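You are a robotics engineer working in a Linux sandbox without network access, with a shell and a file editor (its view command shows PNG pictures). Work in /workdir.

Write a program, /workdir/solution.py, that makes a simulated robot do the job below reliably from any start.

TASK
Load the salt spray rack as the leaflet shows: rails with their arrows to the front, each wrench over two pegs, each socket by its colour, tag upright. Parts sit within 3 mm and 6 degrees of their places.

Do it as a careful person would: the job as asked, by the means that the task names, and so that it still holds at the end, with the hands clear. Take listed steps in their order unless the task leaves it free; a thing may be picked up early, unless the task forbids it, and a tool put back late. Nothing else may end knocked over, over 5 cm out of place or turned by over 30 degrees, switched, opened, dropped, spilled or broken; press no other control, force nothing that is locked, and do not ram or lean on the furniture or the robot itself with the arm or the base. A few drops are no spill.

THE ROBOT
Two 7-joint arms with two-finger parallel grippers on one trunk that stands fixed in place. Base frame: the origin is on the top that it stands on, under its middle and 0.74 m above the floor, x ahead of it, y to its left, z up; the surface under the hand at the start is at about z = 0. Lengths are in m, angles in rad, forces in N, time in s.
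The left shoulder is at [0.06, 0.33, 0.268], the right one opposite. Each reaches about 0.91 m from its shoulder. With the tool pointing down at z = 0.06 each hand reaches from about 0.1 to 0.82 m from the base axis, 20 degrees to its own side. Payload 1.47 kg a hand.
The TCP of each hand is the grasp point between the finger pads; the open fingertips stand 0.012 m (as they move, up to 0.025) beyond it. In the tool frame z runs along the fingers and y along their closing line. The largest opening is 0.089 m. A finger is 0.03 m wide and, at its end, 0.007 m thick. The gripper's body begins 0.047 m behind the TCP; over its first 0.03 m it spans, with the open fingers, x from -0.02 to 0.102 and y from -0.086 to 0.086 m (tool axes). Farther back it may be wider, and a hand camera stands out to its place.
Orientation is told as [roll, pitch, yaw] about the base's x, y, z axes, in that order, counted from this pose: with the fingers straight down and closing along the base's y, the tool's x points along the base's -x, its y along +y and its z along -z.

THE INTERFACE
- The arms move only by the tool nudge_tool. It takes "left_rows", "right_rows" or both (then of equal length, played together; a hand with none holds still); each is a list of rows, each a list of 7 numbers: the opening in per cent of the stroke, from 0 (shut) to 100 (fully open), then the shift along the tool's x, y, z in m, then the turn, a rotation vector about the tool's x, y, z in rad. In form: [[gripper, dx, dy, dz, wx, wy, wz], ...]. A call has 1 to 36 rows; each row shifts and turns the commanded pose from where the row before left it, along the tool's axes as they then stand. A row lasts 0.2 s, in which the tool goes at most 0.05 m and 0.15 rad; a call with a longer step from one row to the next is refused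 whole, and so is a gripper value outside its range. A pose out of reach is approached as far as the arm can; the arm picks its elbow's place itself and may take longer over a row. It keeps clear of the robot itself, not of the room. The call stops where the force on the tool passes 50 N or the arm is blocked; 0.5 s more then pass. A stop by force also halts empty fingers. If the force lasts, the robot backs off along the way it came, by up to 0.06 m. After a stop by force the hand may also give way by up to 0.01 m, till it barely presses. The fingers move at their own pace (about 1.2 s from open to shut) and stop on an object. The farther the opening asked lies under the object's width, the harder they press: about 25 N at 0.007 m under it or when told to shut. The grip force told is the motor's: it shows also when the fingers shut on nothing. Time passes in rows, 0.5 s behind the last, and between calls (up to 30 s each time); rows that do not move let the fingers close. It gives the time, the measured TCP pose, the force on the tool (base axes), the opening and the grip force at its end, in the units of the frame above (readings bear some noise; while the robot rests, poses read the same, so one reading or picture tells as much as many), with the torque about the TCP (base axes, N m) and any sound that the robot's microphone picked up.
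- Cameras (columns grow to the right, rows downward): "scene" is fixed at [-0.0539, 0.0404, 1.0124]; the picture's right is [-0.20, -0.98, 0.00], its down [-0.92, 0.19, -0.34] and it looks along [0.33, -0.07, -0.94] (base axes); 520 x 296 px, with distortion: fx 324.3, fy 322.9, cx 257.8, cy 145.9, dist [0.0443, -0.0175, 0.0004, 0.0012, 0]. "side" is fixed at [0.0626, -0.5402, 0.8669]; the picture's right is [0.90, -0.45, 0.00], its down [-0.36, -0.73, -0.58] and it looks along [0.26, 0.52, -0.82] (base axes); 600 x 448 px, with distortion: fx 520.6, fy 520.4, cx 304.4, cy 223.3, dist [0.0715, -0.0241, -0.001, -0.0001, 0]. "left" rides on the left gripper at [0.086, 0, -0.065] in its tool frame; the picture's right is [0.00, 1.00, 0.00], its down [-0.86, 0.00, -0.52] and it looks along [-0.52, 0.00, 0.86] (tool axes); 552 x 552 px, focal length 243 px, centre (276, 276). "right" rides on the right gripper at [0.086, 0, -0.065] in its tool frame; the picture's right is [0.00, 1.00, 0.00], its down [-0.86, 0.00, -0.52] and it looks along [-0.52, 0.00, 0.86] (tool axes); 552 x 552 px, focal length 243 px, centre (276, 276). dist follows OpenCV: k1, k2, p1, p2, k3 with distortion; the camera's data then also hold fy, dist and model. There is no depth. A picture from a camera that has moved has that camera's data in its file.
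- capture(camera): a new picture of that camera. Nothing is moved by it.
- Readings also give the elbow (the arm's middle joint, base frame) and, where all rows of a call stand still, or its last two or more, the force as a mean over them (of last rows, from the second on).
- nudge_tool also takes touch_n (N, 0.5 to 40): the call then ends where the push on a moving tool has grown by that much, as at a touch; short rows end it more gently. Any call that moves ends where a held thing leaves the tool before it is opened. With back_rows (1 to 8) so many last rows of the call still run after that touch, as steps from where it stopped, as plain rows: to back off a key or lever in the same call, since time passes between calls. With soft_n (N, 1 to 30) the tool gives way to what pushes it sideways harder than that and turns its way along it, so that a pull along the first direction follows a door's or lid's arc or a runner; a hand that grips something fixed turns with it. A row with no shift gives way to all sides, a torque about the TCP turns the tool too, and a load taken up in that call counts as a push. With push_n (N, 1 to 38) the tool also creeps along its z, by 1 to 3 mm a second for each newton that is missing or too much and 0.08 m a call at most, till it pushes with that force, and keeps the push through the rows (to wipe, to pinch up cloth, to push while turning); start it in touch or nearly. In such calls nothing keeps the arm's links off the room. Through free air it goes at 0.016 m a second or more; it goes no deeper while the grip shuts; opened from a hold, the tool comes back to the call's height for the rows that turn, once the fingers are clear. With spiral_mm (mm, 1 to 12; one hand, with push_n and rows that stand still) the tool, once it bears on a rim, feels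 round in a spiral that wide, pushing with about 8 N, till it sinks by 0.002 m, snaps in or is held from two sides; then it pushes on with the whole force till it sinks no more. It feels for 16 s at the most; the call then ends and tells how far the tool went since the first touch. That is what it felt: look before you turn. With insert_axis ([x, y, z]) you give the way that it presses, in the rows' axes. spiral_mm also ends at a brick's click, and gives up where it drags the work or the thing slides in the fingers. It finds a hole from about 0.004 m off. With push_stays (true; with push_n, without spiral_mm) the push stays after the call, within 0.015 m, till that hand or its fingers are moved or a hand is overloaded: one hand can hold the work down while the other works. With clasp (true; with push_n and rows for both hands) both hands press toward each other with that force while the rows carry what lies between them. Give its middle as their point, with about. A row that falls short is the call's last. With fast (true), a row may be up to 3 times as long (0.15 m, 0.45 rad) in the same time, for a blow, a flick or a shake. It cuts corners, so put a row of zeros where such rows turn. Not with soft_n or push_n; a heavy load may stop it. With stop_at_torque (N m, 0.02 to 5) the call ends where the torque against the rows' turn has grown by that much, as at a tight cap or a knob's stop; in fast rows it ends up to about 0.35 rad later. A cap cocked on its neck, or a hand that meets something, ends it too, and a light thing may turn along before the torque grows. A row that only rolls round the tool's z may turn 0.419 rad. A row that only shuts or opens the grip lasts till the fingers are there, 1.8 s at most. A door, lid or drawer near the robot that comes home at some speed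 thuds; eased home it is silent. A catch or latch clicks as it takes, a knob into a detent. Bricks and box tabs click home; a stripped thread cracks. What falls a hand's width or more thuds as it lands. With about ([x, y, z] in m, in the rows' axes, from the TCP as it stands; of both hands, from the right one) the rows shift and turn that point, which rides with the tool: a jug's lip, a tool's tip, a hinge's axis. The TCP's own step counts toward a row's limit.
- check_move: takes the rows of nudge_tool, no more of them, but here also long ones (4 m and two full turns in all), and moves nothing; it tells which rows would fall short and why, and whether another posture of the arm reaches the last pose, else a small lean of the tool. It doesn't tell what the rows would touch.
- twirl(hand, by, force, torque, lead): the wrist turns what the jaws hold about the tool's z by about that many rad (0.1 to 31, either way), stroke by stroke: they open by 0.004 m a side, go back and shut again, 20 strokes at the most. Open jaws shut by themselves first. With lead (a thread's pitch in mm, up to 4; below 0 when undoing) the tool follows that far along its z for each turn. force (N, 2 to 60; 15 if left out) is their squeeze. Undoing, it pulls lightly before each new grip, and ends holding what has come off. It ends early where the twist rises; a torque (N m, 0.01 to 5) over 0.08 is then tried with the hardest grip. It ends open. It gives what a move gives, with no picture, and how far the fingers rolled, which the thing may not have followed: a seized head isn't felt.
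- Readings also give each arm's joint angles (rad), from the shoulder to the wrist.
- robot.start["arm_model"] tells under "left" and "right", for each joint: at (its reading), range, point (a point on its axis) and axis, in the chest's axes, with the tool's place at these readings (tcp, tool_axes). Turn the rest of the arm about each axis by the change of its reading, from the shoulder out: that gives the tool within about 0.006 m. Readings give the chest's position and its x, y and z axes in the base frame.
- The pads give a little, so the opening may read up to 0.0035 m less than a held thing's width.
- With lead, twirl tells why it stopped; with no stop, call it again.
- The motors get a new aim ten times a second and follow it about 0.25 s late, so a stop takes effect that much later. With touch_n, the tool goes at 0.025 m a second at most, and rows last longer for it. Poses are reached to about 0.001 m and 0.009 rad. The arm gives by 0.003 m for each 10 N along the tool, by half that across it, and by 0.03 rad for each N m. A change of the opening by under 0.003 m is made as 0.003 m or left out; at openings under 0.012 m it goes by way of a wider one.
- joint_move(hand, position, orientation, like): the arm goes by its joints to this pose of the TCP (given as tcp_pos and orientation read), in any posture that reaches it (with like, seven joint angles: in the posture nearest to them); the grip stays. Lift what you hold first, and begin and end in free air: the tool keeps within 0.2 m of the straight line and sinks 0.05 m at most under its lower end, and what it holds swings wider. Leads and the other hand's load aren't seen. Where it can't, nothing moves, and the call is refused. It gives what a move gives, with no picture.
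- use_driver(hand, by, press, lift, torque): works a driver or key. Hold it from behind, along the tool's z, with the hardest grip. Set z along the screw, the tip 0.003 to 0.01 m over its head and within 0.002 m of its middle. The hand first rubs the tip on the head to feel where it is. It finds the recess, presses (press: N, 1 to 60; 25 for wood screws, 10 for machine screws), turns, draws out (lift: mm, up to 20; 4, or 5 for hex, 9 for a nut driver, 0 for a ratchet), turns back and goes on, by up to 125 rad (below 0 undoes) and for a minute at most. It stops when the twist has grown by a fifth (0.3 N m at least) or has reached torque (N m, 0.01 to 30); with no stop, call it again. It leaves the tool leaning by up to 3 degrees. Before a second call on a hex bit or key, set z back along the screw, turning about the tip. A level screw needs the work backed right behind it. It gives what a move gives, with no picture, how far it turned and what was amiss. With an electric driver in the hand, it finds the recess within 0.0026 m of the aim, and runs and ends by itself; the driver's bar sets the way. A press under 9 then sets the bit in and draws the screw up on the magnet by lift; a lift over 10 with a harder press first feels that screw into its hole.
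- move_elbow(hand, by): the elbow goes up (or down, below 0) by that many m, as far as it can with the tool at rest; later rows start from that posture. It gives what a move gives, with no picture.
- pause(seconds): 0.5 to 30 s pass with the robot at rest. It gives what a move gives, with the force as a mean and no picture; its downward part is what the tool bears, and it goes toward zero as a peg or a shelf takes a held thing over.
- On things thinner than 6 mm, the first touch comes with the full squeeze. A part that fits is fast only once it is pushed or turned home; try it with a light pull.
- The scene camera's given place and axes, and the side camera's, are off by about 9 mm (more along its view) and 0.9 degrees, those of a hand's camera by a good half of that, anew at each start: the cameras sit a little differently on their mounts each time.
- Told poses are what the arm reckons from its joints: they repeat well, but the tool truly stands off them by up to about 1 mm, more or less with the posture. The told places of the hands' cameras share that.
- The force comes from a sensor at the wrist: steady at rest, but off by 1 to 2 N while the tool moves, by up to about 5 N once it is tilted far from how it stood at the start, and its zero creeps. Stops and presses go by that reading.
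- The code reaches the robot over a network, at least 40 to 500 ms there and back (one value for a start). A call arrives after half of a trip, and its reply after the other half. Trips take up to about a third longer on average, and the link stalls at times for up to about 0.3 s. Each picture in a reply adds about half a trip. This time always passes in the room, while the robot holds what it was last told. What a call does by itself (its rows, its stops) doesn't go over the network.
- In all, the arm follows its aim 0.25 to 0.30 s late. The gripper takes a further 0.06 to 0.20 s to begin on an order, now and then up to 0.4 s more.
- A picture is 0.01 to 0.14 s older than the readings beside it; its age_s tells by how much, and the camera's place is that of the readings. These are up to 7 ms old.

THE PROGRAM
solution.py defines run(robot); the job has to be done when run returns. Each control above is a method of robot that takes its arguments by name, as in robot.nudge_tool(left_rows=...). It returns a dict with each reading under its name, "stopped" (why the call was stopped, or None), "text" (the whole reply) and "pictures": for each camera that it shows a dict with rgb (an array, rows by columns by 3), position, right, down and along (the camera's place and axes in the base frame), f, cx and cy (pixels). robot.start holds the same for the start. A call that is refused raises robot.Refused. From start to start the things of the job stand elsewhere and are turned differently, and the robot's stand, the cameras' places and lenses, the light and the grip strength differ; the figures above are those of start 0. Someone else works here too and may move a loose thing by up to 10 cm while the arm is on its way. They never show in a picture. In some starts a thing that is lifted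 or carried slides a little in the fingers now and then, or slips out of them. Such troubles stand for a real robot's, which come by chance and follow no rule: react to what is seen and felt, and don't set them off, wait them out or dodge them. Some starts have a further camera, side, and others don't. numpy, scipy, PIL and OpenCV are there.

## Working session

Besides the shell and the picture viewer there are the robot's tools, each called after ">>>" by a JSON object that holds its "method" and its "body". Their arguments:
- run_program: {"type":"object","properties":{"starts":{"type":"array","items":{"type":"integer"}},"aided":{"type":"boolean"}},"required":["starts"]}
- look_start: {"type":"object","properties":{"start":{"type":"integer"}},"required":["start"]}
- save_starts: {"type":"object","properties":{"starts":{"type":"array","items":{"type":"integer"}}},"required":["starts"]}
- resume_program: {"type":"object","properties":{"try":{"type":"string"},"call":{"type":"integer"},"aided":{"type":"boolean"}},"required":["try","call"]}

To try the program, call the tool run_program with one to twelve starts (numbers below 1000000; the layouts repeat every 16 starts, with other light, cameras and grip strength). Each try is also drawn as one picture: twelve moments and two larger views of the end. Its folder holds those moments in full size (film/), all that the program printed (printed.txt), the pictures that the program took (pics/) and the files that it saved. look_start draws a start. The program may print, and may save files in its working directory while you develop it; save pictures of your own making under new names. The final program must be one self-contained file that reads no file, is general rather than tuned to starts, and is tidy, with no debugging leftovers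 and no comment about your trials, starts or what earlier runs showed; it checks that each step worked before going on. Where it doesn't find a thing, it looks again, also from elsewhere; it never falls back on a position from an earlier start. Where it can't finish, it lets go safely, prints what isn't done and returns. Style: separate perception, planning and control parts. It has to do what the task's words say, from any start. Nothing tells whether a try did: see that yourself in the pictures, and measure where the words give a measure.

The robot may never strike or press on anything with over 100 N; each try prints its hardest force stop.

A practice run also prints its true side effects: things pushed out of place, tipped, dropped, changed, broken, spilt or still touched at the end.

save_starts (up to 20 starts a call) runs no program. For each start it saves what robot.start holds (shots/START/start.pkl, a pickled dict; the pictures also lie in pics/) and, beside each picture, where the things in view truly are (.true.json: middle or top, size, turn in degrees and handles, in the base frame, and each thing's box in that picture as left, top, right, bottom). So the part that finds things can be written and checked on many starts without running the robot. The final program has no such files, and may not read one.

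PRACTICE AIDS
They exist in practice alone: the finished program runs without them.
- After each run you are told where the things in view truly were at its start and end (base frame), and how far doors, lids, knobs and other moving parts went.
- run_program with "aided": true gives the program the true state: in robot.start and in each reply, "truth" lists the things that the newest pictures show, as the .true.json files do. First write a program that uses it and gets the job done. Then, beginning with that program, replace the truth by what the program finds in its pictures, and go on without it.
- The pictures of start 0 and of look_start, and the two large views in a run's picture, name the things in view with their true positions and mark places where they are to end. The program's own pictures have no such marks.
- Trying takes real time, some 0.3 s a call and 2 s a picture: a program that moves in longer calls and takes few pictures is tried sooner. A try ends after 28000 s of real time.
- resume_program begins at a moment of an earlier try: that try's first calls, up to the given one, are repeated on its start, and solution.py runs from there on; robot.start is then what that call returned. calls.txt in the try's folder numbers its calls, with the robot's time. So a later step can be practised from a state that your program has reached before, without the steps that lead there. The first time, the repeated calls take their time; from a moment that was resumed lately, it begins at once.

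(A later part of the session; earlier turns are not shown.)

>>> {"method": "run_program", "body": {"starts": [0,1,3,21]}}

```text
start 0: the program ran to its end; ended at 959 s after 382 calls; force stops 0; side effects: none; picture: runs/012_start0/film.png
truly, at the start (base frame, m): rack base middle [0.229, -0.024, 0.017], turned -179.0 degrees; peg rail middle [0.336, 0.132, 0.018], turned -92.0 degrees; peg rail middle [0.341, 0.196, 0.018], turned -104.0 degrees; silver ring wrench middle [0.339, -0.339, 0.017], turned -2.0 degrees; silver test socket middle [0.055, 0.114, 0.019], turned -63.0 degrees; black ring wrench middle [0.342, -0.259, 0.017], turned -2.0 degrees; black test socket middle [0.227, 0.13, 0.019], turned -79.0 degrees; gold ring wrench middle [0.337, -0.379, 0.017], turned -2.0 degrees; gold test socket middle [0.148, 0.152, 0.019], turned -110.0 degrees; blue ring wrench middle [0.341, -0.299, 0.017], turned -2.0 degrees; blue test socket middle [0.197, 0.223, 0.019], turned -86.0 degrees; collector tube middle [-0.008, 0.149, 0.038], turned 13.0 degrees; fog funnel middle [0.176, 0.334, 0.023], turned -152.0 degrees; batch tag middle [0.4, 0.287, 0.029], turned -77.0 degrees; immersion heater middle [0.353, -0.5, 0.08], turned -90.0 degrees; wrench rest middle [0.34, -0.319, 0.007], turned -92.0 degrees
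truly, at the end (base frame, m): rack base middle [0.229, -0.024, 0.017], turned -179.0 degrees; peg rail middle [0.154, 0.011, 0.032], turned -164.0 degrees; peg rail middle [0.304, 0.013, 0.032], turned 165.0 degrees; silver ring wrench middle [0.23, 0.065, 0.041], turned -180.0 degrees; silver test socket middle [0.342, -0.108, 0.033], turned -67.0 degrees; black ring wrench middle [0.23, 0.03, 0.04], turned -179.0 degrees; black test socket middle [0.294, -0.108, 0.033], turned -52.0 degrees; gold ring wrench middle [0.23, -0.005, 0.04], turned -180.0 degrees; gold test socket middle [0.247, -0.109, 0.033], turned -120.0 degrees; blue ring wrench middle [0.23, -0.04, 0.04], turned -180.0 degrees; blue test socket middle [0.199, -0.109, 0.033], turned -59.0 degrees; collector tube middle [-0.008, 0.149, 0.038], turned 13.0 degrees; fog funnel middle [0.176, 0.334, 0.023], turned -152.0 degrees; batch tag middle [0.349, -0.008, 0.016], turned 1.0 degrees; immersion heater middle [0.353, -0.5, 0.08], turned -90.0 degrees; stem thermometer middle [0.237, -0.5, 0.069], turned -90.0 degrees
[62] Trying again: the fingers did not close on the rail.
[154] Trying again: the gold wrench did not go onto its place.
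[367] Trying again: the tag is not seen in the hand.
[375] Trying again: no way was found to take the tag to its place.
[376] Trying again: no way was found to take the tag to its place.
[377] Trying again: no way was found to take the tag to its place.
[378] Trying again: no way was found to take the tag to its place.
[379] Trying again: no way was found to take the tag to its place.
[380] Trying again: no way was found to take the tag to its place.
[382] Not done: tag, tube, funnel

start 1: the program ran to its end; ended at 600 s after 237 calls; force stops 0; side effects: none; picture: runs/012_start1/film.png
truly, at the start (base frame, m): rack base middle [0.297, -0.105, 0.017], turned 10.0 degrees; peg rail middle [0.453, 0.068, 0.018], turned -95.0 degrees; peg rail middle [0.454, 0.151, 0.018], turned -97.0 degrees; silver ring wrench middle [0.271, -0.384, 0.017], turned 21.0 degrees; silver test socket middle [0.175, 0.1, 0.019], turned -81.0 degrees; black ring wrench middle [0.242, -0.309, 0.017], turned 21.0 degrees; black test socket middle [0.334, 0.088, 0.019], turned -98.0 degrees; gold ring wrench middle [0.286, -0.421, 0.017], turned 21.0 degrees; gold test socket middle [0.245, 0.078, 0.019], turned 45.0 degrees; blue ring wrench middle [0.257, -0.347, 0.017], turned 21.0 degrees; blue test socket middle [0.248, 0.134, 0.019], turned -65.0 degrees; collector tube middle [0.393, 0.311, 0.038], turned 99.0 degrees; fog funnel middle [0.215, 0.278, 0.023], turned -31.0 degrees; batch tag middle [0.463, 0.23, 0.029], turned -87.0 degrees; stem thermometer middle [0.337, -0.55, 0.069], turned -90.0 degrees; immersion heater middle [0.453, -0.55, 0.08], turned -90.0 degrees
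truly, at the end (base frame, m): rack base middle [0.297, -0.105, 0.017], turned 10.0 degrees; peg rail middle [0.229, -0.153, 0.032], turned -6.0 degrees; peg rail middle [0.377, -0.127, 0.032], turned 26.0 degrees; silver ring wrench middle [0.312, -0.191, 0.041], turned 10.0 degrees; silver test socket middle [0.164, 0.185, 0.012], turned 115.0 degrees; black ring wrench middle [0.307, -0.158, 0.04], turned 10.0 degrees; black test socket middle [0.334, 0.088, 0.019], turned -98.0 degrees; gold ring wrench middle [0.3, -0.122, 0.04], turned 10.0 degrees; gold test socket middle [0.245, 0.078, 0.019], turned 45.0 degrees; blue ring wrench middle [0.294, -0.089, 0.04], turned 10.0 degrees; blue test socket middle [0.248, 0.134, 0.019], turned -65.0 degrees; collector tube middle [0.393, 0.311, 0.038], turned 99.0 degrees; fog funnel middle [0.215, 0.278, 0.023], turned -31.0 degrees; batch tag middle [0.463, 0.23, 0.029], turned -87.0 degrees; stem thermometer middle [0.337, -0.55, 0.069], turned -90.0 degrees; air pipe middle [0.395, -0.55, 0.077], turned -90.0 degrees
[200] Trying again: the fingers did not close on the silver socket.
[216] Trying again: the right hand was stopped: stopped in row 5 (right hand): the held thing left the tool; the commanded pose is now the measured one.
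[233] Trying again: no way was found to take the silver socket to its place.
[234] Trying again: no way was found to take the silver socket to its place.
[235] Trying again: no way was found to take the silver socket to its place.
[237] Not done: silver socket, black socket, gold socket, blue socket, tag, tube, funnel

start 3: the program ran to its end; ended at 293 s after 125 calls; force stops 0; side effects: none; picture: runs/012_start3/film.png
truly, at the start (base frame, m): rack base middle [0.301, -0.053, 0.017], turned -91.0 degrees; peg rail middle [0.336, 0.12, 0.018], turned -95.0 degrees; peg rail middle [0.406, 0.211, 0.018], turned -89.0 degrees; silver ring wrench middle [0.266, -0.33, 0.017], turned 12.0 degrees; silver test socket middle [0.158, 0.189, 0.019], turned -107.0 degrees; black ring wrench middle [0.249, -0.252, 0.017], turned 12.0 degrees; black test socket middle [0.149, 0.057, 0.019], turned -82.0 degrees; gold ring wrench middle [0.275, -0.369, 0.017], turned 12.0 degrees; gold test socket middle [0.221, 0.189, 0.019], turned -107.0 degrees; blue ring wrench middle [0.257, -0.291, 0.017], turned 12.0 degrees; blue test socket middle [0.223, 0.128, 0.019], turned -112.0 degrees; collector tube middle [0.09, 0.157, 0.038], turned -93.0 degrees; fog funnel middle [0.489, 0.374, 0.023], turned 177.0 degrees; batch tag middle [0.451, 0.271, 0.029], turned -108.0 degrees; leaflet middle [0.615, 0.073, 0.133], turned -90.0 degrees; immersion heater middle [0.403, -0.5, 0.08], turned -90.0 degrees
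truly, at the end (base frame, m): rack base middle [0.301, -0.053, 0.017], turned -91.0 degrees; peg rail middle [0.267, 0.023, 0.032], turned -107.0 degrees; peg rail middle [0.265, -0.127, 0.032], turned -75.0 degrees; silver ring wrench middle [0.266, -0.33, 0.017], turned 13.0 degrees; silver test socket middle [0.158, 0.189, 0.019], turned -107.0 degrees; black ring wrench middle [0.249, -0.252, 0.017], turned 12.0 degrees; black test socket middle [0.149, 0.057, 0.019], turned -82.0 degrees; gold ring wrench middle [0.307, -0.335, 0.019], turned -26.0 degrees; gold test socket middle [0.221, 0.189, 0.019], turned -107.0 degrees; blue ring wrench middle [0.317, -0.053, 0.04], turned -91.0 degrees; blue test socket middle [0.223, 0.128, 0.019], turned -112.0 degrees; collector tube middle [0.09, 0.157, 0.038], turned -93.0 degrees; fog funnel middle [0.489, 0.374, 0.023], turned 177.0 degrees; batch tag middle [0.451, 0.271, 0.029], turned -108.0 degrees; stem thermometer middle [0.287, -0.5, 0.069], turned -90.0 degrees; air pipe middle [0.345, -0.5, 0.077], turned -90.0 degrees
[110] Trying again: the right hand was stopped: stopped in row 7 (right hand): the held thing left the tool; the commanded pose is now the measured one.
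[118] Trying again: no way was found to take the gold wrench to its place.
[119] Trying again: no way was found to take the gold wrench to its place.
[120] Trying again: no way was found to take the gold wrench to its place.
[121] Trying again: no way was found to take the gold wrench to its place.
[122] Trying again: no way was found to take the gold wrench to its place.
[123] Trying again: no way was found to take the gold wrench to its place.
[125] Not done: gold wrench, black wrench, silver wrench, silver socket, black socket, gold socket, blue socket, tag, tube, funnel

start 21: the program ran to its end; ended at 796 s after 434 calls; force stops 0; side effects: none; picture: runs/012_start21/film.png
truly, at the start (base frame, m): rack base middle [0.246, -0.094, 0.017], turned 1.0 degrees; peg rail middle [0.429, 0.075, 0.018], turned -100.0 degrees; peg rail middle [0.366, 0.142, 0.018], turned -79.0 degrees; silver ring wrench middle [0.345, -0.352, 0.017], turned 4.0 degrees; silver test socket middle [0.231, 0.082, 0.019], turned 5.0 degrees; black ring wrench middle [0.34, -0.272, 0.017], turned 4.0 degrees; black test socket middle [0.433, -0.036, 0.019], turned -108.0 degrees; gold ring wrench middle [0.348, -0.392, 0.017], turned 4.0 degrees; gold test socket middle [0.312, 0.085, 0.019], turned -35.0 degrees; blue ring wrench middle [0.342, -0.312, 0.017], turned 4.0 degrees; blue test socket middle [0.447, 0.019, 0.019], turned -120.0 degrees; collector tube middle [0.285, 0.263, 0.038], turned 34.0 degrees; fog funnel middle [0.115, 0.153, 0.023], turned -93.0 degrees; batch tag middle [0.546, 0.219, 0.029], turned -116.0 degrees; immersion heater middle [0.453, -0.55, 0.08], turned -90.0 degrees; air pipe middle [0.395, -0.55, 0.077], turned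 -90.0 degrees
truly, at the end (base frame, m): rack base middle [0.247, -0.094, 0.017], turned 1.0 degrees; peg rail middle [0.323, -0.128, 0.032], turned 17.0 degrees; peg rail middle [0.173, -0.132, 0.032], turned -15.0 degrees; silver ring wrench middle [0.249, -0.182, 0.041], turned 1.0 degrees; silver test socket middle [0.132, -0.011, 0.033], turned 8.0 degrees; black ring wrench middle [0.249, -0.148, 0.04], turned 1.0 degrees; black test socket middle [0.18, -0.011, 0.033], turned -127.0 degrees; gold ring wrench middle [0.248, -0.113, 0.04], turned 2.0 degrees; gold test socket middle [0.229, -0.009, 0.033], turned -58.0 degrees; blue ring wrench middle [0.247, -0.078, 0.04], turned 2.0 degrees; blue test socket middle [0.276, -0.009, 0.033], turned 144.0 degrees; collector tube middle [0.285, 0.263, 0.038], turned 34.0 degrees; fog funnel middle [0.115, 0.153, 0.023], turned -93.0 degrees; batch tag middle [0.132, -0.077, 0.039], turned -179.0 degrees; stem thermometer middle [0.337, -0.55, 0.069], turned -90.0 degrees; air pipe middle [0.395, -0.55, 0.077], turned -90.0 degrees
[244] Trying again: the right hand was stopped: stopped in row 5 (right hand): the held thing left the tool; the commanded pose is now the measured one.
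[307] Trying again: the tag is not seen in the hand.
[344] Trying again: the tag is not seen in the hand.
[376] Trying again: the tag is not seen in the hand.
[425] Trying again: the tag did not go onto its place.
[434] Not done: tag, tube, funnel
```

```bash
cd /workdir; ls runs/012_start0 runs/012_start0/pics | head -30; cut -c1-210 runs/012_start0/log.txt | head -150
```

```text
runs/012_start0:
calls.txt
film
film.png
log.txt
pics
printed.txt
rec.pkl
solution.py

runs/012_start0/pics:
000_left.json
000_left.png
000_right.json
000_right.png
000_scene.json
000_scene.png
000_side.json
000_side.png
007_left.json
007_left.png
010_left.json
010_left.png
012_left.json
012_left.png
015_left.json
015_left.png
017_left.json
017_left.png
020_left.json
[3 7.3] straighten right [-1.32  1.03  2.14  1.79 -0.88  1.92 -2.38] [-0.58 -0.52 -0.04  2.15 -0.01  1.52 -2.18]
[4 8.8] straighten left [ 1.   -0.3  -0.31  1.95 -0.09  1.48 -2.43] [ 0.74 -0.34 -0.07  2.   -0.02  1.48 -2.18]
[33 74.2] search [('leaflet', [457.0, -9.0, 3.0, -1.0, 1.0, -88.0]), ('instrument stand', [294.0, -499.0, 1.0, -0.0, 0.0, -0.0]), ('funnel holder', [260.0, 265.0, -0.0, -0.0, -0.0, -0.0]), ('wrench rest', [339.
[33 74.2] search [('rail', [341.0, 196.0, -0.0, -0.0, -0.0, -104.0]), ('rail', [336.0, 132.0, -0.0, 1.0, 0.0, -93.0]), ('blue wrench', [340.0, -299.0, 17.0, -0.0, -0.0, -2.0]), ('gold wrench', [337.0, -379.0, 1
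[33 74.2] begin [array([ 2.7 ,  4.51, -9.23,  0.28,  0.31,  0.16]), array([-3.87, -5.62, -2.16,  0.35,  0.06,  0.35])] [ 228.55  -23.87   -0.      0.     -0.   -179.52]
[33 74.2] plan left rail -1 final cost 1.25 gap 35 lean 0/0 tw 1.8/0.3 [0.341, 0.196, 0.036]
[35 109.5] straighten right [-0.05 -0.57  0.7   2.07  0.35  1.53 -2.21] [ 0.89 -0.4   0.01  2.08  0.    1.46 -1.86]
[38 114.5]    match rail 0.85 3 [-1.48  1.22  0.5   0.25 -0.21  0.12]
[38 114.5] plan left rail -1 final cost 1.19 gap 35 lean 0/0 tw 1.8/0.3 [0.34, 0.197, 0.036]
[39 120.4]    path right {'touch_n': 6} err [-0.21 -0.23 -0.49 -0.21  0.12  0.24] F [-0.2 -0.2  0.3] gap 35.1
[40 122.1]    path right {'touch_n': 6} err [ 0.19 -0.13  0.11 -0.15  0.11 -0.27] F [ 0.  -0.2  0.2] gap 35.1
[42 123.7]    match rail 0.77 3 [-0.14  0.14  0.24  0.06  0.06 -0.18]
[42 123.7] picked rail gap 21.8/22.0 held-plan [ 0.34  0.15 -0.04 -0.21  0.01 -0.09] F [-0.1 -0.3  0.6] q [ 1.    0.67  0.1   1.68 -0.09  0.81 -1.76]
[43 126.2]    path right  err [-0.1  0.  -0.3  0.   0.   0. ] F [-0.1 -0.1 -0.6] gap 21.8
[46 132.2]    match rail 0.82 5 ('tool', array([-0.08, -0.99,  0.49, -0.29,  0.13,  0.12]))
[46 132.2]    match rack 0.78 3 [-0.51  0.42 -0.28 -0.   -0.15  0.03]
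[47 134.9]    path right  err [-0.34 -0.2  -0.43  0.22 -0.01 -0.06] F [ 0.  -0.2 -0.3] gap 21.8
[48 136.3]    path right  err [ 1.06 -0.3   0.67  0.22 -0.01 -0.06] F [ 0.  -0.2 -0.6] gap 21.8
[49 137.8]    path right  err [-0.14  0.1  -0.73 -0.28  0.13 -0.01] F [ 0.  -0.1 -0.5] gap 21.8
[50 137.8]    match rail 0.82 5 ('tool', array([-0.06, -0.05, -0.17, -0.05,  0.01,  0.03]))
[50 137.8]    match rack 0.83 3 [-0.42  0.19  0.34 -0.05  0.02  0.04]
[51 142.7]    path right {'touch_n': 5} err [-0.18  0.89  1.15  0.01 -0.12 -0.13] F [-0.2  0.2  2.6] gap 21.8
[53 146.2]    path right  err [-0.1 -0.5  0.2  0.   0.   0. ] F [-0.1 -0.3  0. ] gap 35.5
[55 148.1]    match rack 0.79 3 [ 0.19  0.18  0.21 -0.13 -0.15  0.09]
[55 148.1]    match rail 0.87 3 [-0.03  0.22  0.26 -0.06  0.37 -0.19]
[55 148.1] let go rail [ 0.09 -0.21  0.26  0.16 -0.34 -0.19]
[55 148.1] plan right rail -1 final cost 1.52 gap 35 lean 1/0 tw 2.1/0.5 [0.335, 0.132, 0.036]
[58 155.5]    match rail 0.85 3 [-1.6   0.78  0.61 -0.11  0.02  0.12]
[58 155.5] plan right rail -1 final cost 1.20 gap 35 lean 0/0 tw 2.1/0.5 [0.334, 0.133, 0.037]
[59 161.2]    path right {'touch_n': 6} err [ 0.6   0.3  -0.76 -0.35  0.19 -0.1 ] F [ 0.  -0.1  0.3] gap 34.7
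[60 162.8]    path right {'touch_n': 6} err [-0.4   0.5   0.24  0.11  0.05 -0.1 ] F [0.  0.  0.2] gap 34.7
[62 166.2] PRINT Trying again: the fingers did not close on the rail.
[63 168.8]    path right  err [-0.5  -0.7  -0.4  -0.   -0.11  0.  ] F [-0.1 -0.1  0.1] gap 34.7
[69 182.2] search [('rail', [342.0, 201.0, 0.0, 0.0, 0.0, -90.0])]
[69 182.2] plan right rail -1 final cost 1.57 gap 35 lean 0/0 tw 2.1/0.5 [0.342, 0.2, 0.036]
[72 199.2]    match rail 0.83 3 [-0.43  0.18  0.14 -0.14 -0.13  0.07]
[72 199.2] plan right rail -1 final cost 1.21 gap 35 lean 0/0 tw 2.1/0.5 [0.341, 0.2, 0.037]
[73 204.9]    path right {'touch_n': 6} err [ 0.15  0.61 -0.44  0.26  0.01 -0.01] F [-0.2 -0.2  0.2] gap 35.1
[74 206.6]    path right {'touch_n': 6} err [ 0.15 -0.39 -0.24 -0.26  0.13 -0.01] F [ 0.  -0.1  0. ] gap 35.1
[76 208.3]    match rail 0.80 3 [-0.17  0.14 -0.09 -0.27  0.17 -0.09]
[76 208.3] picked rail gap 21.8/22.0 held-plan [ 0.28  0.22 -0.14  0.01  0.05  0.08] F [0.1 0.  0.1] q [ 0.85  0.69  0.27  1.66 -0.24  0.82 -1.91]
[77 210.7]    path right  err [0.1 0.6 0.2 0.  0.  0. ] F [-0.1 -0.2 -0.6] gap 21.8
[80 216.2]    match rail 0.81 5 ('tool', array([ 0.26, -0.84, -0.02, -0.18,  0.02,  0.02]))
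[80 216.2]    match rack 0.75 3 [ 0.67 -0.58 -0.13 -0.   -0.02 -0.07]
[81 219.0]    path right  err [-0.26  0.54 -0.32  0.18 -0.28 -0.12] F [-0.2 -0.2 -0.5] gap 21.8
[82 220.4]    path right  err [ 0.14  0.34  0.68  0.4   0.2  -0.18] F [-0.1  0.1 -0.4] gap 21.8
[83 221.9]    path right  err [-0.26 -0.36 -0.22 -0.21 -0.16  0.34] F [-0.1 -0.2 -0.6] gap 21.8
[84 221.9]    match rail 0.80 5 ('tool', array([-0.13,  0.26,  0.09,  0.06, -0.03,  0.08]))
[84 221.9]    match rack 0.83 3 [-0.11 -0.05 -0.01  0.08 -0.05  0.01]
[85 226.9] STOPPED nudge_tool stopped in row 17 (right hand): the force on the tool changed by as much as was asked; the commanded pose now lies on the row's line, as far along as the tool got [('right_wrist_fo
[85 226.9]    path right {'touch_n': 5} err [ 0.39  0.61  2.13 -0.11  0.37 -0.27] F [-0.3 -0.4  0.9] gap 21.8
[87 230.4]    path right  err [-0.1  0.2  0.2  0.   0.   0. ] F [0.  0.  0.1] gap 35.5
[89 232.1]    match rack 0.78 3 [ 0.13  0.35  0.06 -0.14  0.27 -0.15]
[89 232.1]    match rail 0.87 3 [-0.05  0.11  0.56  0.14 -0.03 -0.07]
[89 232.1] let go rail [ 0.02 -0.12  0.56 -0.12  0.07 -0.07]
[89 232.1] plan blue wrench -1 final cost 0.88 gap 20 lean 0/0 tw -0.2/2.1 [0.34, -0.299, 0.034]
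[92 239.3]    match blue wrench 0.82 3 [ 0.02  0.38 -0.53 -0.05  0.01  0.09]
[92 239.3] plan blue wrench -1 final cost 0.56 gap 20 lean 0/0 tw -0.2/2.1 [0.34, -0.299, 0.034]
[93 244.6]    path right {'touch_n': 6} err [ 1.08  0.11  0.19 -0.   -0.23 -0.13] F [0.  0.  0.2] gap 20.7
[94 246.4]    path right {'touch_n': 6} err [-0.32  0.31  0.29  0.07  0.23 -0.13] F [0.2 0.  0.3] gap 20.7
[96 247.9]    match blue wrench 0.66 3 [-0.18  1.02 -0.03  0.01  0.05 -0.43]
[96 247.9] picked blue wrench gap 9.0/7.5 held-plan [ 0.07 -0.99  0.32 -0.05  0.18  0.3 ] F [0.1 0.  0.4] q [ 0.12 -0.17 -0.    2.91 -0.01  0.41  0.16]
[97 250.4]    path right  err [-0.5 -0.2 -0.3  0.   0.   0. ] F [ 0.   0.  -0.4] gap 9.0
[100 258.8]    match blue wrench 0.67 5 ('tool', array([ 1.3 ,  0.87, -1.02, -0.06,  0.44,  0.17]))
[100 258.8]    match rack 0.81 3 [ 0.36  0.03 -0.25  0.18  0.02  0.04]
[101 261.8]    path right  err [-0.65 -0.14 -0.52 -0.16 -0.41  0.26] F [-0.1 -0.1 -0.3] gap 9.0
[102 263.3]    path right  err [ 0.95 -0.24  0.38  0.06  0.28 -0.25] F [-0.1  0.  -0.4] gap 9.0
[103 264.8]    path right  err [-0.25  0.66 -0.32  0.01 -0.23  0.26] F [-0.1  0.  -0.4] gap 9.0
[104 264.8]    match blue wrench 0.71 5 ('tool', array([ 0.09,  0.14, -0.35, -0.28,  0.18, -0.34]))
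[104 264.8]    match rack 0.82 3 [-0.52 -0.14  0.39  0.14  0.08  0.02]
[105 266.9]    path right  err [-0.04 -0.03 -0.42  0.08 -0.13  0.07] F [ 0.   0.1 -0.4] gap 9.0
[106 268.4]    path right  err [-0.04 -0.13  0.08  0.08 -0.13  0.07] F [-0.3  0.  -0.4] gap 9.0
[107 268.4]    match blue wrench 0.71 5 ('tool', array([ 0.11,  0.08,  0.14, -0.2 , -0.1 ,  0.03]))
[107 268.4]    match rack 0.83 3 [-0.16  0.01 -0.19 -0.02 -0.01 -0.01]
[108 273.1] STOPPED nudge_tool stopped in row 16 (right hand): the force on the tool changed by as much as was asked; the commanded pose now lies on the row's line, as far along as the tool got [('right_wrist_f
[108 273.1]    path right {'touch_n': 5} err [ 0.2  -0.03  1.93 -0.05  0.46 -0.46] F [-0.2 -0.3  1.1] gap 9.0
[110 276.7]    path right  err [-0.3 -0.4 -0.2  0.   0.   0. ] F [0.  0.  0.1] gap 20.7
[112 278.4]    match rack 0.81 3 [ 0.61  0.16 -0.   -0.07 -0.07 -0.04]
[112 278.4]    match blue wrench 0.78 3 [ 0.97 -0.02 -0.4  -0.88 -0.45 -0.38]
[112 278.4] let go blue wrench [-0.97  0.03 -0.4   0.88  0.44 -0.38]
[112 278.4] plan gold wrench -1 final cost 1.77 gap 22 lean 0/0 tw 0.1/2.1 [0.337, -0.379, 0.04]
[115 287.6]    match gold wrench 0.79 3 [-0.14  0.89 -0.3   0.04  0.14  0.05]
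[115 287.6] plan gold wrench -1 final cost 1.35 gap 22 lean 0/0 tw 0.1/2.1 [0.337, -0.378, 0.039]
[116 292.8]    path right {'touch_n': 6} err [-0.15 -0.28 -0.49  0.18  0.07  0.08] F [-0.1  0.2  0.2] gap 21.5
[117 294.4]    path right {'touch_n': 6} err [-0.25 -0.28  0.01 -0.16  0.2   0.08] F [0.  0.  0.2] gap 21.5
[119 296.1]    match gold wrench 0.71 3 [-0.21  0.59 -0.14 -0.02  0.16 -0.21]
[119 296.1] picked gold wrench gap 10.1/9.0 held-plan [ 0.   -0.69  0.14  0.26 -0.42  0.28] F [ 0.  -0.1  0.2] q [-0.05 -0.21 -0.15  2.92 -0.09  0.42 -0.07]
[120 298.5]    path right  err [ 0.9 -0.2 -0.5  0.   0.   0. ] F [ 0.   0.2 -0.6] gap 10.1
[123 306.9]    match gold wrench 0.69 5 ('tool', array([ 1.57,  0.69, -1.96,  0.14,  0.9 ,  0.03]))
[123 306.9]    match rack 0.81 3 [-0.2   0.   -0.25 -0.01  0.02  0.02]
[124 309.9]    path right  err [ 0.1   0.09  0.61 -0.15 -0.1  -0.2 ] F [-0.2 -0.1 -0.5] gap 10.1
[125 311.4]    path right  err [-0.2  -0.61 -0.19  0.31 -0.15  0.26] F [ 0.   0.  -0.6] gap 10.1
[126 312.8]    path right  err [ 0.2   0.59 -0.29 -0.15 -0.05 -0.2 ] F [-0.1  0.1 -0.8] gap 10.1
[127 312.8]    match gold wrench 0.75 5 ('tool', array([-1.05,  0.24,  1.99, -0.04, -1.31,  0.05]))
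[127 312.8]    match rack 0.81 3 [-0.3  -0.3  -0.01  0.03  0.04 -0.02]
[128 315.0]    path right  err [ 0.01 -0.04  0.15  0.15  0.04  0.22] F [ 0.   0.2 -0.6] gap 10.1
[129 316.5]    path right  err [ 0.01  0.06  0.55 -0.37  0.15 -0.29] F [-0.2  0.2 -0.7] gap 10.1
[130 317.9]    path right  err [-0.09 -0.14 -0.05  0.15  0.1   0.16] F [ 0.   0.1 -0.6] gap 10.1
[131 317.9]    match gold wrench 0.68 5 ('tool', array([ 0.59, -0.04, -0.13,  0.27,  0.57, -0.14]))
[131 317.9]    match rack 0.80 3 [-0.09  0.16 -0.1  -0.    0.04  0.01]
[132 320.1]    path right  err [-0.19 -0.14 -0.02  0.28 -0.01 -0.1 ] F [ 0.   0.1 -0.6] gap 10.1
[133 321.6]    path right  err [-0.19 -0.04 -0.42 -0.23  0.1  -0.1 ] F [-0.1  0.1 -0.6] gap 10.1
[134 323.1]    path right  err [ 0.91  0.16  0.28 -0.   -0.01  0.13] F [-0.1  0.1 -0.6] gap 10.1
[135 323.1]    match gold wrench 0.71 5 ('tool', array([-0.47,  0.06,  0.28, -0.05, -0.42,  0.07]))
[135 323.1]    match rack 0.81 3 [ 0.15 -0.06  0.35 -0.   -0.03  0.01]
[136 325.2]    path right  err [-0.32 -0.64 -0.54  0.05 -0.41  0.04] F [ 0.2 -0.1 -0.6] gap 10.1
[137 326.8]    path right  err [ 0.08  0.56 -0.14  0.1   0.11  0.04] F [-0.1  0.1 -0.7] gap 10.1
[138 328.2]    path right  err [-0.12 -0.24  1.06 -0.3   0.22  0.05] F [ 0.   0.1 -0.6] gap 10.1
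[139 328.2]    match gold wrench 0.68 5 ('tool', array([ 0.48, -0.28, -0.98,  0.23,  0.74, -0.13]))
[139 328.2]    match rack 0.81 3 [-0.02  0.07 -0.18 -0.    0.01 -0.02]
[140 330.4]    path right  err [-0.3  -0.01 -0.79 -0.01  0.15  0.2 ] F [ 0.1  0.2 -0.6] gap 10.1
[141 331.9]    path right  err [ 0.2   0.29 -0.09 -0.01 -0.19 -0.09] F [ 0.   0.2 -0.6] gap 10.1
[142 333.4]    path right  err [ 0.1   0.29 -0.19 -0.01 -0.19 -0.09] F [ 0.1  0.1 -0.6] gap 10.1
[143 333.4]    match gold wrench 0.76 5 ('tool', array([-0.47,  0.23,  0.99, -0.21, -0.76,  0.2 ]))
[143 333.4]    match rack 0.80 3 [-0.16 -0.12  0.11  0.    0.01 -0.  ]
[144 335.6]    path right  err [-0.57 -0.23  0.52  0.48  0.08 -0.3 ] F [ 0.1  0.1 -0.7] gap 10.1
[145 337.1]    path right  err [ 0.33 -0.33  0.32  0.02  0.19  0.16] F [ 0.1  0.1 -0.6] gap 10.1
[146 338.5]    path right  err [ 0.23 -0.33  0.12 -0.09 -0.33  0.22] F [ 0.   0.2 -0.6] gap 10.1
[147 338.5]    match gold wrench 0.71 5 ('tool', array([-0.09, -0.14,  0.23, -0.08,  0.09,  0.  ]))
[147 338.5]    match rack 0.81 3 [ 0.14 -0.05 -0.28 -0.    0.02  0.01]
[148 340.7]    path right  err [-0.4   0.75 -0.04 -0.41  0.43 -0.41] F [ 0.1  0.1 -0.6] gap 10.1
[149 342.3]    path right  err [ 0.1  -0.25 -0.54 -0.   -0.2   0.21] F [ 0.1  0.2 -0.5] gap 10.1
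[150 343.7]    path right  err [ 0.2  -0.15  0.36 -0.   -0.31  0.21] F [ 0.   0.2 -0.7] gap 10.1
[151 343.7]    match gold wrench 0.66 5 ('tool', array([ 0.33, -0.12, -0.73,  0.29,  0.47, -0.07]))
[151 343.7]    match rack 0.81 3 [-0.01  0.04  0.07  0.   -0.    0.  ]
[152 345.9]    path right  err [ 0.17 -0.49 -0.08  0.1   0.11 -0.23] F [ 0.   0.1 -0.6] gap 10.1
[153 347.3]    path right  err [-0.63  0.81 -0.38  0.15  0.11  0.23] F [ 0.   0.2 -0.6] gap 10.1
[154 348.8]    path right  err [ 0.07 -0.49  0.12  0.1   0.11 -0.23] F [-0.1  0.2 -0.8] gap 10.1
[154 348.8] PRINT Trying again: the gold wrench did not go onto its place.
[156 352.4]    path right  err [-0.2  0.6  0.4  0.   0.   0. ] F [-0.2  0.1 -0.1] gap 22.2
[162 365.9] search [('gold wrench', [229.0, -5.0, 41.0, 0.0, 1.0, -180.0])]
[162 365.9] plan black wrench -1 final cost 1.91 gap 23 lean 1/0 tw -0.3/2.0 [0.341, -0.259, 0.041]
[165 375.1]    match black wrench 0.80 3 [ 0.64  0.52 -0.04  0.07 -0.19 -0.04]
[165 375.1] plan black wrench -1 final cost 1.71 gap 23 lean 1/0 tw -0.3/2.0 [0.342, -0.259, 0.04]
[166 380.6]    path right {'touch_n': 6} err [ 0.65 -0.51 -0.39 -0.37 -0.22 -0.17] F [0.  0.2 0.3] gap 23.8
[167 382.3]    path right {'touch_n': 6} err [ 0.65 -0.81  0.11  0.22  0.16  0.36] F [0.  0.  0.2] gap 23.8
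[169 384.0]    match black wrench 0.74 3 [ 0.01  1.16  0.13  0.01 -0.14  0.13]
[169 384.0] picked black wrench gap 11.3/10.3 held-plan [-0.64 -1.08  0.01 -0.2   0.32  0.34] F [0.  0.  0.2] q [ 0.18 -0.18  0.07  2.89  0.07  0.42  0.22]
[170 386.4]    path right  err [-0.4   0.7  -0.3  -0.   -0.   -0.11] F [ 0.1  0.1 -0.9] gap 11.3
[173 394.9]    match black wrench 0.77 5 ('tool', array([ 0.32,  1.04, -1.12,  0.07,  0.29, -0.  ]))
[173 394.9]    match rack 0.81 3 [ 0.37 -0.06  0.    0.06 -0.03 -0.01]
[174 397.9]    path right  err [-0.02  0.02  0.24  0.18 -0.08  0.15] F [ 0.   0.1 -0.7] gap 11.3
[175 399.4]    path right  err [ 0.08  0.12  0.04  0.18 -0.08  0.15] F [ 0.1  0.  -0.7] gap 11.3
[176 400.9]    path right  err [ 0.08  0.22 -0.26 -0.34  0.03 -0.37] F [ 0.1  0.  -0.7] gap 11.3
[177 400.9]    match black wrench 0.76 5 ('tool', array([ 0.15,  0.06,  0.04,  0.08, -0.04, -0.16]))
[177 400.9]    match rack 0.82 3 [-0.34  0.09  0.26  0.02 -0.05  0.01]
[178 405.3] STOPPED nudge_tool stopped in row 14 (right hand): the force on the tool changed by as much as was asked; the commanded pose now lies on the row's line, as far along as the tool got [('right_wrist_f
[178 405.3]    path right {'touch_n': 5} err [0.31 0.24 2.72 0.24 0.22 0.3 ] F [ 0.1  0.1 -0.2] gap 11.3
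[180 408.8]    path right  err [ 0.5 -0.2  0.3  0.   0.   0. ] F [0.  0.1 0.1] gap 23.8
[182 410.5]    match rack 0.80 3 [ 0.21  0.41 -0.23 -0.05  0.03  0.02]
```

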